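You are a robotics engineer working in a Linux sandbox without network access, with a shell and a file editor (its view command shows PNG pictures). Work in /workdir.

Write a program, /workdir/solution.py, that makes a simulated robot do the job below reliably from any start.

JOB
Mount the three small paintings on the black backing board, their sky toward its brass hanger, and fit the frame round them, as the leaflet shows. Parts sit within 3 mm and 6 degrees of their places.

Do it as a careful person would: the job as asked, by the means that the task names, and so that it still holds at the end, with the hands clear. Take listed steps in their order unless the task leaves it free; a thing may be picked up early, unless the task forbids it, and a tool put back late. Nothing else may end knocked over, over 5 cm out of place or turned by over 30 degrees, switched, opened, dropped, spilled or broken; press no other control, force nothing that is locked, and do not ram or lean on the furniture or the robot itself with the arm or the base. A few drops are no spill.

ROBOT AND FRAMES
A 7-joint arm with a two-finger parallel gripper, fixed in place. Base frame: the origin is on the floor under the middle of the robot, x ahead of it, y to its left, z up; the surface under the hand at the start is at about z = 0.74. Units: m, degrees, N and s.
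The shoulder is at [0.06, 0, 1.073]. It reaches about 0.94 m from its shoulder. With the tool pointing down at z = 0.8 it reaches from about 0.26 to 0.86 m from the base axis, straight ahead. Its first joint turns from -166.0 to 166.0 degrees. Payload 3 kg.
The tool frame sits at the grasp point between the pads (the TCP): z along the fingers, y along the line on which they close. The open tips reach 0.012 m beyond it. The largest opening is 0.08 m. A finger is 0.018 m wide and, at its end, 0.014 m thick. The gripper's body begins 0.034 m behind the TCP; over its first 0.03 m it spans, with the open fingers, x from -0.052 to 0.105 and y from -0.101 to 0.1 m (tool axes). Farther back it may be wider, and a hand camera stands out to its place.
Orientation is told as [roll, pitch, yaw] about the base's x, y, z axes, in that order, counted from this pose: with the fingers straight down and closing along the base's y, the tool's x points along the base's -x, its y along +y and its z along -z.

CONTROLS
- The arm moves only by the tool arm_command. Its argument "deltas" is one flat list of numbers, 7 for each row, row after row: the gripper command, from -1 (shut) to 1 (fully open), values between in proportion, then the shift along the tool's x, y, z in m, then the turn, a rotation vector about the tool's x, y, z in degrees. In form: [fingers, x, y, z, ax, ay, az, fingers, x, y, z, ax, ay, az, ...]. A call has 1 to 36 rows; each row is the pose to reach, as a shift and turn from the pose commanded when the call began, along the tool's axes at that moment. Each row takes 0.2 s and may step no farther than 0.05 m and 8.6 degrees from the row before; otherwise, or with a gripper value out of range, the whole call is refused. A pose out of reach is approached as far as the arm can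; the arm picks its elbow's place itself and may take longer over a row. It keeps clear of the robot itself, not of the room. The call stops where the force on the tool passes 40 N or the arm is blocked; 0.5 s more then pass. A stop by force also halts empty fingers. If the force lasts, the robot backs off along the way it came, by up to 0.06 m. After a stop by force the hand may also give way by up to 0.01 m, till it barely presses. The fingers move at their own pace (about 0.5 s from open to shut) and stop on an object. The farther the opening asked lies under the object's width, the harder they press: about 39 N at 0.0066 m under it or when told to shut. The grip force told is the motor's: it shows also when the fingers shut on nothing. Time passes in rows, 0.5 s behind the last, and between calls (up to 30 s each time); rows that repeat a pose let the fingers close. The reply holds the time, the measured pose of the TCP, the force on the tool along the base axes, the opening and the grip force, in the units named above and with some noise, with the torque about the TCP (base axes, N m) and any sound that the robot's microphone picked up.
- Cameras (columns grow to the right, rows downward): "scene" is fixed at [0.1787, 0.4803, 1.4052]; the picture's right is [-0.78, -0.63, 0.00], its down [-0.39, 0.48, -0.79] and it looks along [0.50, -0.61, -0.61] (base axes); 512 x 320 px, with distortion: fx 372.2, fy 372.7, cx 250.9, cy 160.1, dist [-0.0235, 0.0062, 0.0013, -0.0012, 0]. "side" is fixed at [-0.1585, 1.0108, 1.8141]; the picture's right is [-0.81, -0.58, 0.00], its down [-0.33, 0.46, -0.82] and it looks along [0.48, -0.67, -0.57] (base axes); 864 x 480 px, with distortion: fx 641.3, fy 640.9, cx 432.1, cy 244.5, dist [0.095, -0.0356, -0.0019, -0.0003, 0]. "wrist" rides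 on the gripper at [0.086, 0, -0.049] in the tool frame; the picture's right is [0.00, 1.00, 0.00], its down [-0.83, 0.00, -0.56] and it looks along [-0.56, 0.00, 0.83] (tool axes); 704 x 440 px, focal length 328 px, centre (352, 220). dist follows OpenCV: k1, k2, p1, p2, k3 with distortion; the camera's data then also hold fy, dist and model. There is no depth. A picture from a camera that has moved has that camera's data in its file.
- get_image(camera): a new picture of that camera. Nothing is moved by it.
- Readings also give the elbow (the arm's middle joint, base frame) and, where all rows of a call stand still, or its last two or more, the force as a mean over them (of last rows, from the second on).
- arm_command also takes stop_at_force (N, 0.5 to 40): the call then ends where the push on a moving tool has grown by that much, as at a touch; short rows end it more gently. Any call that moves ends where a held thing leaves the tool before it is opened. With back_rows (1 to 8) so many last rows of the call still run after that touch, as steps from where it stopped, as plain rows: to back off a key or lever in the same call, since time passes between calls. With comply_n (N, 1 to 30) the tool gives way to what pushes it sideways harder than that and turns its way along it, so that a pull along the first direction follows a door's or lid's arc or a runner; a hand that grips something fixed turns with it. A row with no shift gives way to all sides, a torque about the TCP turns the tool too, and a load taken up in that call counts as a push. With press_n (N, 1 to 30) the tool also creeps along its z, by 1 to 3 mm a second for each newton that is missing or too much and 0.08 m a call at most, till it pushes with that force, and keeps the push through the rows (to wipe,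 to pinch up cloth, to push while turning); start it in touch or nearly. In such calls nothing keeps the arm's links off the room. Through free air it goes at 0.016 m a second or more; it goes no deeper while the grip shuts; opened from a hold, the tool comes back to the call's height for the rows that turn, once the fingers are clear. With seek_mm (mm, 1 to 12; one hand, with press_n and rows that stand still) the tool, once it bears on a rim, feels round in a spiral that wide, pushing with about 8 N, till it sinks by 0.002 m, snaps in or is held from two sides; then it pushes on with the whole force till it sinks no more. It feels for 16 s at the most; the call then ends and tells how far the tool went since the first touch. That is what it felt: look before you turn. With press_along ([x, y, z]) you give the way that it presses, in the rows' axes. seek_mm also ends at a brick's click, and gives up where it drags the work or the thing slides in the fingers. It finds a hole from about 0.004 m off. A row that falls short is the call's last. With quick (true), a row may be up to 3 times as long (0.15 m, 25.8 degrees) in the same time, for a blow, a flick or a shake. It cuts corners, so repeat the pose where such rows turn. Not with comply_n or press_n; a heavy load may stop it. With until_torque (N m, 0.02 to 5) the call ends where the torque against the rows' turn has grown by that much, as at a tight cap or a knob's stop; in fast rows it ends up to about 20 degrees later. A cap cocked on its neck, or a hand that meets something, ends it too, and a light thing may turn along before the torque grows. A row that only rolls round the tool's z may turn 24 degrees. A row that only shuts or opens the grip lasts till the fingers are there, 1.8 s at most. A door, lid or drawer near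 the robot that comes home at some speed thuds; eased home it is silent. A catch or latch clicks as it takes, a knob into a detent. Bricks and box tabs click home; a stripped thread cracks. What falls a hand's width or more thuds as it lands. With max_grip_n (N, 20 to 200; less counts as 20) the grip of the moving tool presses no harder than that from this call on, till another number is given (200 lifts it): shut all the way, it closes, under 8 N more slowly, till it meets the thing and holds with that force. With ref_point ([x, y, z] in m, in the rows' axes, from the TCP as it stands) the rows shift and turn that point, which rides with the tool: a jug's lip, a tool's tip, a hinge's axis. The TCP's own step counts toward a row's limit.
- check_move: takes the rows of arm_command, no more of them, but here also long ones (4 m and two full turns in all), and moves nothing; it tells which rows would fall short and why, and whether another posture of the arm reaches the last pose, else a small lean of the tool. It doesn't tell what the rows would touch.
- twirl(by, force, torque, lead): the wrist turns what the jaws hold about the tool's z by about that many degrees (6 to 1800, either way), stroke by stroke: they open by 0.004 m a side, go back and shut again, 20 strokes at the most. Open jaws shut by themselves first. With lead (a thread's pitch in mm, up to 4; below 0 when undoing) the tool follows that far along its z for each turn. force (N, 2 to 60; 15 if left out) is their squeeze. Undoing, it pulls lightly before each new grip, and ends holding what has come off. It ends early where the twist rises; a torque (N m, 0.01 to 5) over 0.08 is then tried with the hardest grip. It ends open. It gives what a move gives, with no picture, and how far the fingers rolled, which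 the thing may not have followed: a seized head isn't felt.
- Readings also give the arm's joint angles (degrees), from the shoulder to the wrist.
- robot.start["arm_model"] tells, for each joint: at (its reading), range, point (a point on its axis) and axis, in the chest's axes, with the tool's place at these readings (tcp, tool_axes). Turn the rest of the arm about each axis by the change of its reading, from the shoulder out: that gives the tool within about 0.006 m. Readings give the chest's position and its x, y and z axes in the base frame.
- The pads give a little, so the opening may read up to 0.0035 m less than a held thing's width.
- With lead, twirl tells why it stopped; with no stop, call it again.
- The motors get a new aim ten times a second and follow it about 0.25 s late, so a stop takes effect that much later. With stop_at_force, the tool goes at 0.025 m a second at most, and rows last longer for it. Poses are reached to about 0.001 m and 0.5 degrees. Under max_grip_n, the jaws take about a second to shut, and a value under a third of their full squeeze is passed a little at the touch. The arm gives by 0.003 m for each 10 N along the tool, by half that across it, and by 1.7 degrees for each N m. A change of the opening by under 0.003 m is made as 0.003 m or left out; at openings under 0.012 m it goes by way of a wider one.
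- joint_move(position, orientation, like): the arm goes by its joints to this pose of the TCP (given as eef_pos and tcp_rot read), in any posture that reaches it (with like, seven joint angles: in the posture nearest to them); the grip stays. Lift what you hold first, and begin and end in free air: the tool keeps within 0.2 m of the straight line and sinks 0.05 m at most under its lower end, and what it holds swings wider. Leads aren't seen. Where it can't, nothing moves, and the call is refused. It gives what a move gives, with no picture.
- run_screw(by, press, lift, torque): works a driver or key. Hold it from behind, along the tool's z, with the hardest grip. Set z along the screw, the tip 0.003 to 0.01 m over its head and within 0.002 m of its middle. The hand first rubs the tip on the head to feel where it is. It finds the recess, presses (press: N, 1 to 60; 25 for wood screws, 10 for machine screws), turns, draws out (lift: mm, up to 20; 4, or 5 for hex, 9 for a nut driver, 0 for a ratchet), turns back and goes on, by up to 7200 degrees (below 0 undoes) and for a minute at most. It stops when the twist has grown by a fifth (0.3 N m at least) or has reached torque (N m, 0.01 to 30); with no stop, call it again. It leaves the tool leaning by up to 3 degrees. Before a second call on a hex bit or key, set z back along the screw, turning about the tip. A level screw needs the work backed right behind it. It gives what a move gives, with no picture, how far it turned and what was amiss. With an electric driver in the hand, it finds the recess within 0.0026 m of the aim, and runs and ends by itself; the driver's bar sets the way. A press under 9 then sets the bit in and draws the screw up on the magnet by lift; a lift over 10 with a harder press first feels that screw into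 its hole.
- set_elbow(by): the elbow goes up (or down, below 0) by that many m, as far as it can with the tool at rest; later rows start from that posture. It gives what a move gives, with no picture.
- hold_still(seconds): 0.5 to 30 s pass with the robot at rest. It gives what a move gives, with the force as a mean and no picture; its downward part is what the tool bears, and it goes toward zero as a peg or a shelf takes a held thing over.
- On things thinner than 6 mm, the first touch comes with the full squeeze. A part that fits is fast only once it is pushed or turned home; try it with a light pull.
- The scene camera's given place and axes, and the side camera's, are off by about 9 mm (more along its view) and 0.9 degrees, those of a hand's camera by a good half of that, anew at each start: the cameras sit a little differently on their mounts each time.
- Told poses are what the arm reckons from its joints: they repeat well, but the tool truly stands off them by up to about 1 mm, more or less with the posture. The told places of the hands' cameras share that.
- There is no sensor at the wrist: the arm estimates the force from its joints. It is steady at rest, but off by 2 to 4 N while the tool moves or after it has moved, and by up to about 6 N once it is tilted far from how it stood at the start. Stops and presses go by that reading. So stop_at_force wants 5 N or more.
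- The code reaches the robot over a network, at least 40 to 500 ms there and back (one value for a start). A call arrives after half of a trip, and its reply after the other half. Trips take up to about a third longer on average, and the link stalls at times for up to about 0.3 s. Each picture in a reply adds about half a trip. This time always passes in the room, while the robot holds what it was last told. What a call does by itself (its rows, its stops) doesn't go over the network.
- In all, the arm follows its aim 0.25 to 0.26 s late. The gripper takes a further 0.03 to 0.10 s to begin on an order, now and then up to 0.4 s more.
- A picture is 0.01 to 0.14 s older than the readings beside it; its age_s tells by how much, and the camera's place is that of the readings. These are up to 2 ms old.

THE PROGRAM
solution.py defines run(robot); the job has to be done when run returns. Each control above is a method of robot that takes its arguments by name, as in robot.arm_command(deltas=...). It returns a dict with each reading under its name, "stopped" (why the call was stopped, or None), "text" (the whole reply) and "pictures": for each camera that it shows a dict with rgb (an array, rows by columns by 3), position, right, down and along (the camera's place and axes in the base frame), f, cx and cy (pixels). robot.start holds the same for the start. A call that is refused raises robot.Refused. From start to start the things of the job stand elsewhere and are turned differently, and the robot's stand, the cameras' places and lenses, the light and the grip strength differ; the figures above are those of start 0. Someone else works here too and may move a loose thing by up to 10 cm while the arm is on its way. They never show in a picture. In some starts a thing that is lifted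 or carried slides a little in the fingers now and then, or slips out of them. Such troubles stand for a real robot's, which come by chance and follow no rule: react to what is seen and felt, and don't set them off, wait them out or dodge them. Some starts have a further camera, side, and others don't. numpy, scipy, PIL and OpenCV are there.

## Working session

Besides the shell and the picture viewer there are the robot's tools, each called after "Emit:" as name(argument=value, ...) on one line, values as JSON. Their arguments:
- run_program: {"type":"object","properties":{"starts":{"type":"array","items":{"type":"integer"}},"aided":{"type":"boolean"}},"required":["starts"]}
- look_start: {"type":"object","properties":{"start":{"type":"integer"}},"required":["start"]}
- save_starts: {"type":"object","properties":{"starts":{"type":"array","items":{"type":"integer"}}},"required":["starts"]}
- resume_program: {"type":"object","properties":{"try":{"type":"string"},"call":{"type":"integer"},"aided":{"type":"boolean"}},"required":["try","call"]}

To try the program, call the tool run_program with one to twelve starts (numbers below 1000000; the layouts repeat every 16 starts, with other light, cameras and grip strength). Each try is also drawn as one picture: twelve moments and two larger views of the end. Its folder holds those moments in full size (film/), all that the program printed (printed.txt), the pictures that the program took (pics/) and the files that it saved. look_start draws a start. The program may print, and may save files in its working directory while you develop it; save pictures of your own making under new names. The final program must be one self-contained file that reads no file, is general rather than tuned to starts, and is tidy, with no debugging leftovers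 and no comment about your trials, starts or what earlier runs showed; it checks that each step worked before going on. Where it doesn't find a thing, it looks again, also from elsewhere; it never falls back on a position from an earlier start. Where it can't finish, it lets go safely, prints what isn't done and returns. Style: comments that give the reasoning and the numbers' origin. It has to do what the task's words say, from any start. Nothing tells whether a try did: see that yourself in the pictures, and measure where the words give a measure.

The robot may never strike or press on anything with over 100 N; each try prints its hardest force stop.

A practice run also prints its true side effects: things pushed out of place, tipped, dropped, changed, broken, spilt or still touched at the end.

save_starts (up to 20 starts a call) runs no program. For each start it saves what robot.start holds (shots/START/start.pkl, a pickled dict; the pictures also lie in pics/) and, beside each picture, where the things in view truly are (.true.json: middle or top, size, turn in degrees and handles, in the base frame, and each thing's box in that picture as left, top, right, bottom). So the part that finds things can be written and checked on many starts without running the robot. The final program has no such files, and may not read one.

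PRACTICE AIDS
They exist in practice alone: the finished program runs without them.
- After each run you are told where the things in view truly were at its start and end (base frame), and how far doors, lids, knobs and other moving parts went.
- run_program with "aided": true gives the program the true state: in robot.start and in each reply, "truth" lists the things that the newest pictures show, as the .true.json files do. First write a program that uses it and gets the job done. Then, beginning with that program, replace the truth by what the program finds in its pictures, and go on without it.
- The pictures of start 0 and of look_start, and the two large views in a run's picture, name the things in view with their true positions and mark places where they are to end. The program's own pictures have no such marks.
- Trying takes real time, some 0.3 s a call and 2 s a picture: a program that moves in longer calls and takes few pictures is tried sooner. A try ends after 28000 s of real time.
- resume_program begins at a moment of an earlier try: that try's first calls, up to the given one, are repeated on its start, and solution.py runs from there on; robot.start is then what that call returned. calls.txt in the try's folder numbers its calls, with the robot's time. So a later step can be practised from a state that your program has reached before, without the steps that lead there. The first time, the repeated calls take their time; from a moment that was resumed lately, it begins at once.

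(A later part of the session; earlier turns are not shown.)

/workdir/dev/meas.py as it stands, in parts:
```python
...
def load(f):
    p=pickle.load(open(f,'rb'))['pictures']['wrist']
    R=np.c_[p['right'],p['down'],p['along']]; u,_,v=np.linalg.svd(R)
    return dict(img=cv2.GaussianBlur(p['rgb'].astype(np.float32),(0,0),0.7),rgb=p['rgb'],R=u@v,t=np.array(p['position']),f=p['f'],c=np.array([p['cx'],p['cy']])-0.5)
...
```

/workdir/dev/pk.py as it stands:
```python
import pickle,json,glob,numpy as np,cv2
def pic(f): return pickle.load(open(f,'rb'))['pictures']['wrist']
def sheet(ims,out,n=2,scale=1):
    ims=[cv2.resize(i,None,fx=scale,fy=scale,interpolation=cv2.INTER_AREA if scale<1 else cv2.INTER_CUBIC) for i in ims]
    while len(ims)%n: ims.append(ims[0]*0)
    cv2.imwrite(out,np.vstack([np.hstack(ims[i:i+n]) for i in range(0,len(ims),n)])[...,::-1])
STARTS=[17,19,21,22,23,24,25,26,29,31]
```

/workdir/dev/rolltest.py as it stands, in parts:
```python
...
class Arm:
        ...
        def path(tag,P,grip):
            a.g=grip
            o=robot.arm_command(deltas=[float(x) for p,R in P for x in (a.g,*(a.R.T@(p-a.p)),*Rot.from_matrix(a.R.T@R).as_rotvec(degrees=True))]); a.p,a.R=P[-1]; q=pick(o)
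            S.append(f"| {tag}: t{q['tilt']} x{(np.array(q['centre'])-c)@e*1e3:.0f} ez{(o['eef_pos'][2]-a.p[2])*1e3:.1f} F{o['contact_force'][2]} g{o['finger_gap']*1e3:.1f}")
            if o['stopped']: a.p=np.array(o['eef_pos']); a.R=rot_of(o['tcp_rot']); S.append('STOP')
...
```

View /tmp/a.png

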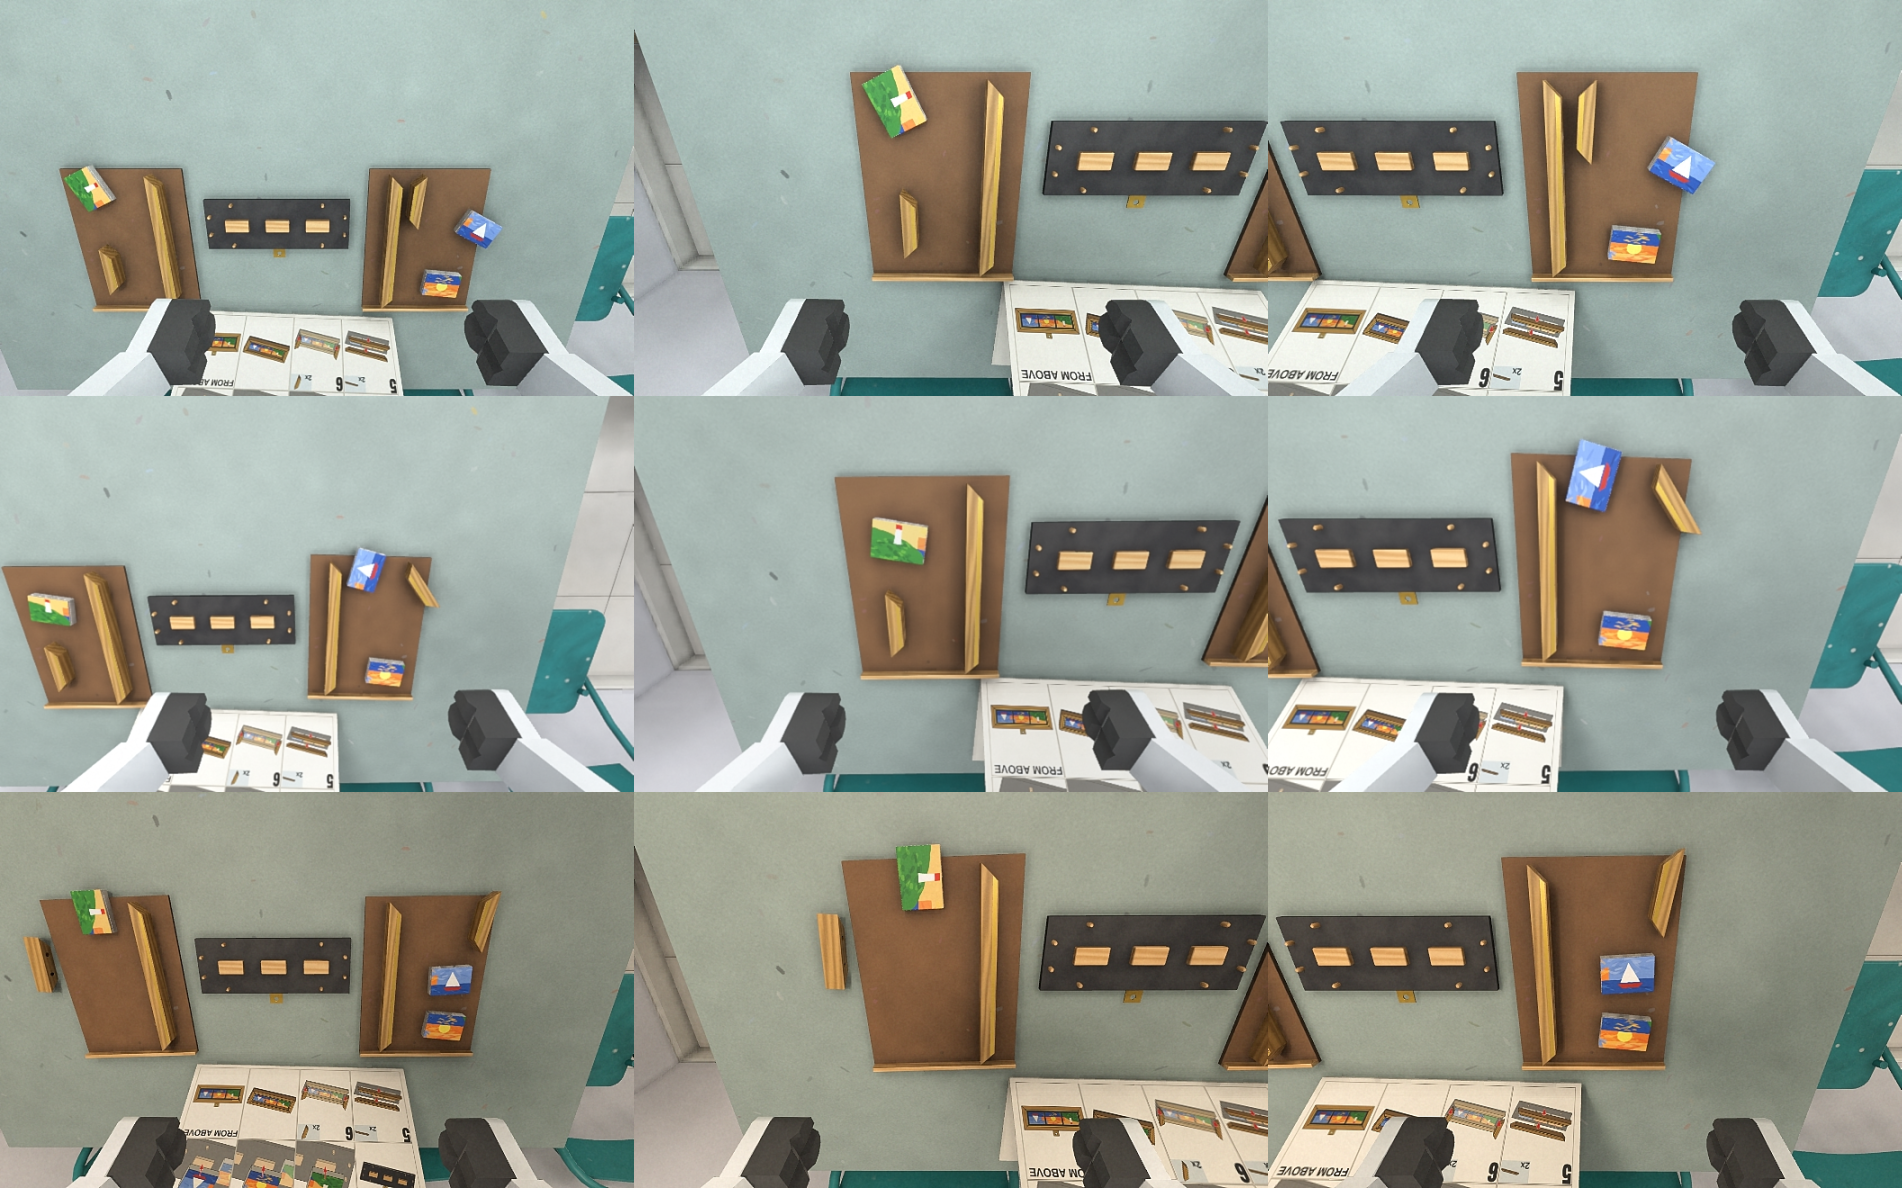

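```bash
cd /workdir; python -c "
import sys; sys.path.insert(0,'dev')
from pk import *
sheet([pic(f'runs/006_start{s}/{n}.pkl')['rgb'] for s,n in [(17,'part%d'%i) for i in range(7)]+[(31,'part0'),(19,'part4')]],'/tmp/a.png',3,0.9)
sheet([pic(f'runs/004_start0/{n}.pkl')['rgb'] for n in ('light_held','light_low','sun_low','boat_after','long1_held','long2_low','short1_held','short2_low','end')],'/tmp/b.png',3,0.9)
"
```

```text
(no output)
```

View /tmp/a.png

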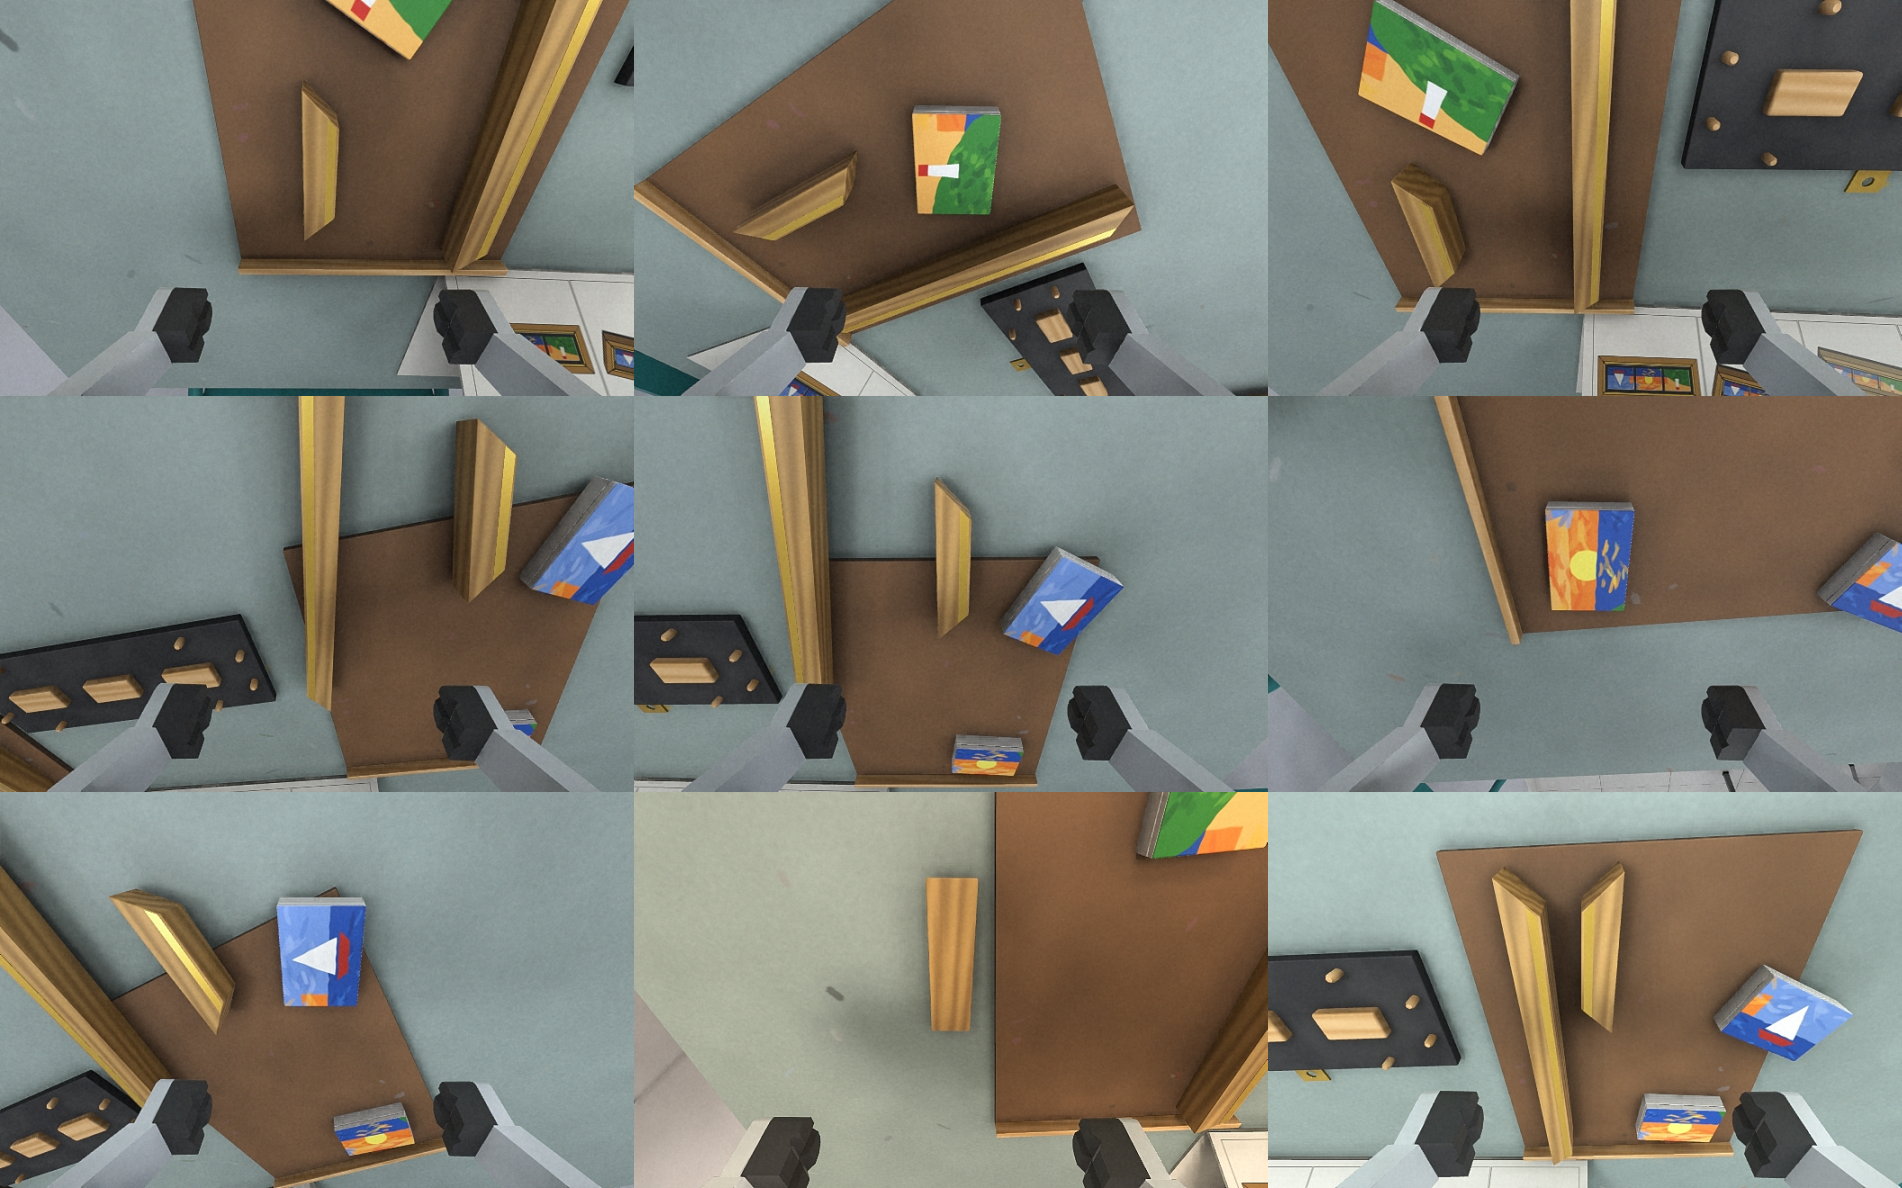

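View /tmp/b.png

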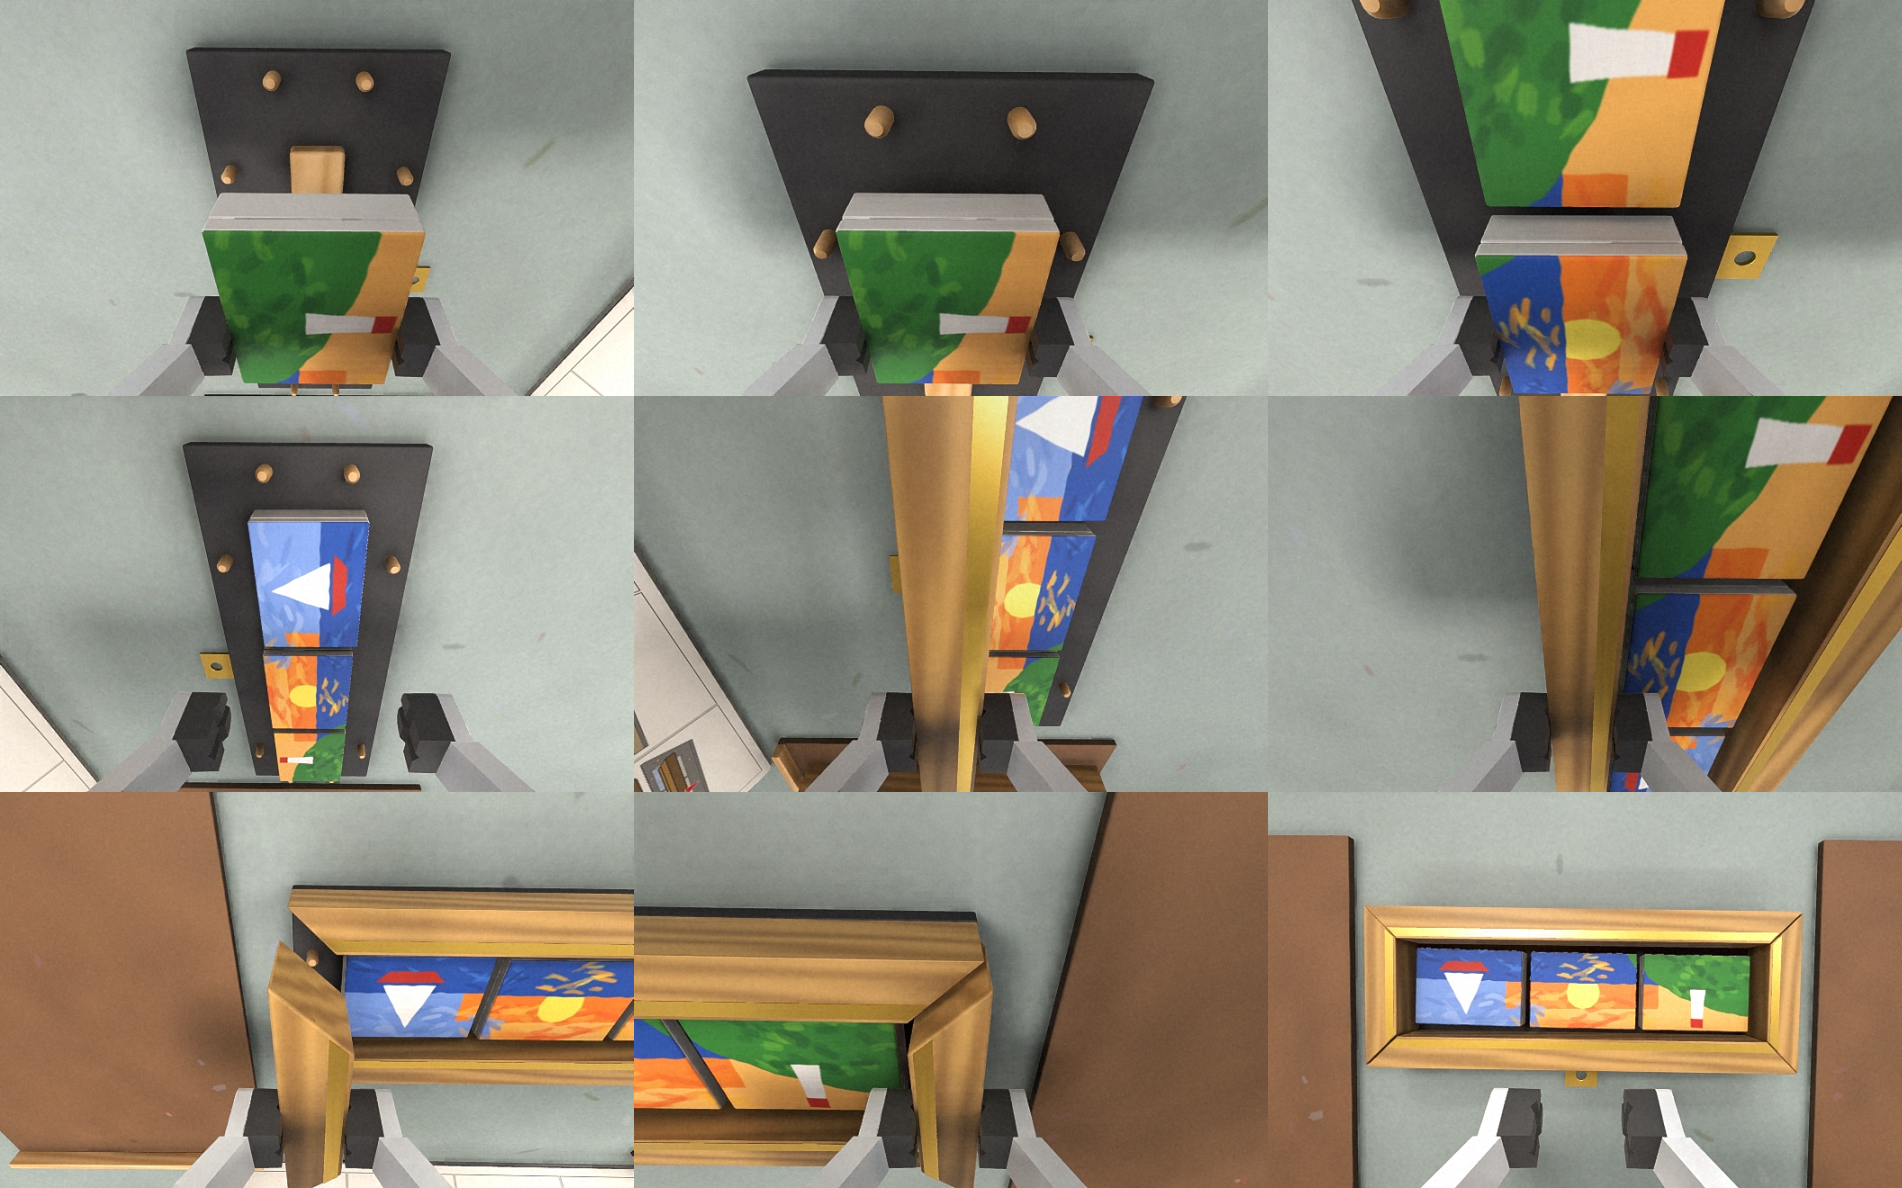

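```bash
cd /workdir
cat > /tmp/c.py <<'E'
import sys; sys.path.insert(0,'dev')
from pk import *
from scipy.spatial.transform import Rotation as Rot
def proj(p,P):
    R=np.c_[p['right'],p['down'],p['along']]; q=(P-p['position'])@R
    return (q[...,:2]/q[...,2:]*p['f']+[p['cx']-.5,p['cy']-.5]).astype(np.float32)
ch=lambda c:np.round([np.log(c[0]/c[1]),np.log(c[1]/c[2]),c[1]],2)
ims=[]
for s in STARTS:
    d=json.load(open(f'runs/006_start{s}/data.json'))
    p=pic(f'runs/006_start{s}/first.pkl'); im=p['rgb'].astype(float)
    B=[t for t in d['truth'] if t['name']=='backing board'][0]['centre']
    uv=proj(p,np.array([B[0]+.24,B[1],.85])).astype(int)
    print(s,p['f'],p['cx'],'table',ch(np.median(im[20:150,150:550].reshape(-1,3),0)),'all',ch(np.median(im.reshape(-1,3),0)),'fing',ch(np.median(im[420:436,120:140].reshape(-1,3),0)),ch(np.median(im[420:436,570:590].reshape(-1,3),0)),'pad',ch(np.median(im[340:380,195:215].reshape(-1,3),0)), 'table close',[int(np.median(pic(f'runs/006_start{s}/{n}.pkl')['rgb'][...,1])) for n in ('survey1','cal0','cal90')])
    row=[]
    for nm in('light','sunset','sail'):
        t=[t for t in d['truth'] if t['name'].startswith(nm) and t['view'].startswith('part')][0]
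        best=None
        for i in range(7):
            p=pic(f'runs/006_start{s}/part{i}.pkl'); c=proj(p,np.array(t['centre'])); e=np.linalg.norm(c-[352,180])+1000*np.linalg.norm(np.array(t['centre'])-p['position'])
            if best is None or e<best[0]: best=e,p
        p=best[1]
        gx,gy=np.meshgrid(np.arange(-40,40,.5),np.arange(30,-30,-.5))
        P=np.stack([gx,gy,gx*0+8],-1)*1e-3@Rot.from_euler('z',t['yaw'],degrees=True).as_matrix().T+t['centre']
        uv=proj(p,P); row.append(cv2.remap(p['rgb'],uv[...,0],uv[...,1],cv2.INTER_LINEAR))
    ims.append(np.hstack(row))
sheet(ims,'/tmp/a.png',3,1.2)
print({k:v for k,v in p.items() if k!='rgb'})
E
python /tmp/c.py
```

```text
17 327.6 352.0 table [-1.00e-01  1.00e-02  1.66e+02] all [-8.0e-02  1.0e-02  1.5e+02] fing [-5.00e-02 -5.00e-02  1.52e+02] [-5.0e-02 -4.0e-02  1.4e+02] pad [-3.0e-02 -2.0e-02  6.5e+01] table close [150, 114, 155]
19 327.6 352.0 table [-1.10e-01  3.00e-02  1.99e+02] all [-1.00e-01  3.00e-02  1.85e+02] fing [-5.00e-02 -1.00e-02  2.18e+02] [-5.00e-02 -3.00e-02  1.47e+02] pad [-2.0e-02  1.0e-02  8.4e+01] table close [176, 139, 181]
21 327.6 352.0 table [-8.00e-02  3.00e-02  2.01e+02] all [-8.00e-02  3.00e-02  1.93e+02] fing [-2.00e-02 -2.00e-02  2.23e+02] [-3.00e-02 -3.00e-02  1.72e+02] pad [0.0e+00 1.0e-02 9.1e+01] table close [174, 163, 184]
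22 327.6 352.0 table [-8.00e-02  6.00e-02  2.03e+02] all [-8.00e-02  7.00e-02  1.92e+02] fing [-2.00e-02  1.00e-02  2.25e+02] [-2.00e-02  1.00e-02  2.08e+02] pad [ 0.13  0.21 94.  ] table close [195, 154, 188]
23 327.6 352.0 table [-8.00e-02  0.00e+00  1.49e+02] all [-7.00e-02  0.00e+00  1.48e+02] fing [-2.00e-02 -5.00e-02  1.99e+02] [-2.00e-02 -5.00e-02  1.83e+02] pad [ 0.e+00 -2.e-02  8.e+01] table close [130, 111, 132]
24 327.6 352.0 table [-4.00e-02  7.00e-02  2.01e+02] all [-3.00e-02  8.00e-02  1.92e+02] fing [3.00e-02 2.00e-02 2.32e+02] [0.00e+00 2.00e-02 2.55e+02] pad [5.00e-02 7.00e-02 8.55e+01] table close [174, 170, 181]
25 327.6 352.0 table [-4.00e-02  7.00e-02  2.05e+02] all [-4.00e-02  7.00e-02  1.85e+02] fing [1.00e-02 2.00e-02 2.26e+02] [1.00e-02 3.00e-02 2.02e+02] pad [5.0e-02 7.0e-02 7.6e+01] table close [165, 144, 178]
26 327.6 352.0 table [-3.00e-02  4.00e-02  1.72e+02] all [-2.00e-02  4.00e-02  1.63e+02] fing [ 3.00e-02 -1.00e-02  1.95e+02] [ 3.00e-02 -1.00e-02  1.35e+02] pad [5.0e-02 1.0e-02 7.5e+01] table close [163, 125, 171]
29 327.6 352.0 table [-7.00e-02  1.00e-02  1.99e+02] all [-6.00e-02  1.00e-02  1.92e+02] fing [  0.   0. 255.] [-2.00e-02 -4.00e-02  1.95e+02] pad [ 0.  0. 90.] table close [182, 154, 194]
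31 327.6 352.0 table [-1.00e-02  1.20e-01  1.54e+02] all [-1.00e-02  1.20e-01  1.39e+02] fing [ 0.08  0.08 74.  ] [4.00e-02 7.00e-02 2.01e+02] pad [7.000e-02 1.200e-01 2.045e+02] table close [144, 106, 144]
{'position': array([0.628 , 0.1494, 0.9195]), 'right': array([-0.9985, -0.0549, -0.0033]), 'down': array([-0.0474,  0.8275,  0.5594]), 'along': array([-0.0281,  0.5588, -0.8289]), 'f': 327.6, 'cx': 352.0, 'cy': 220.0, 'age_s': 0.026}
```

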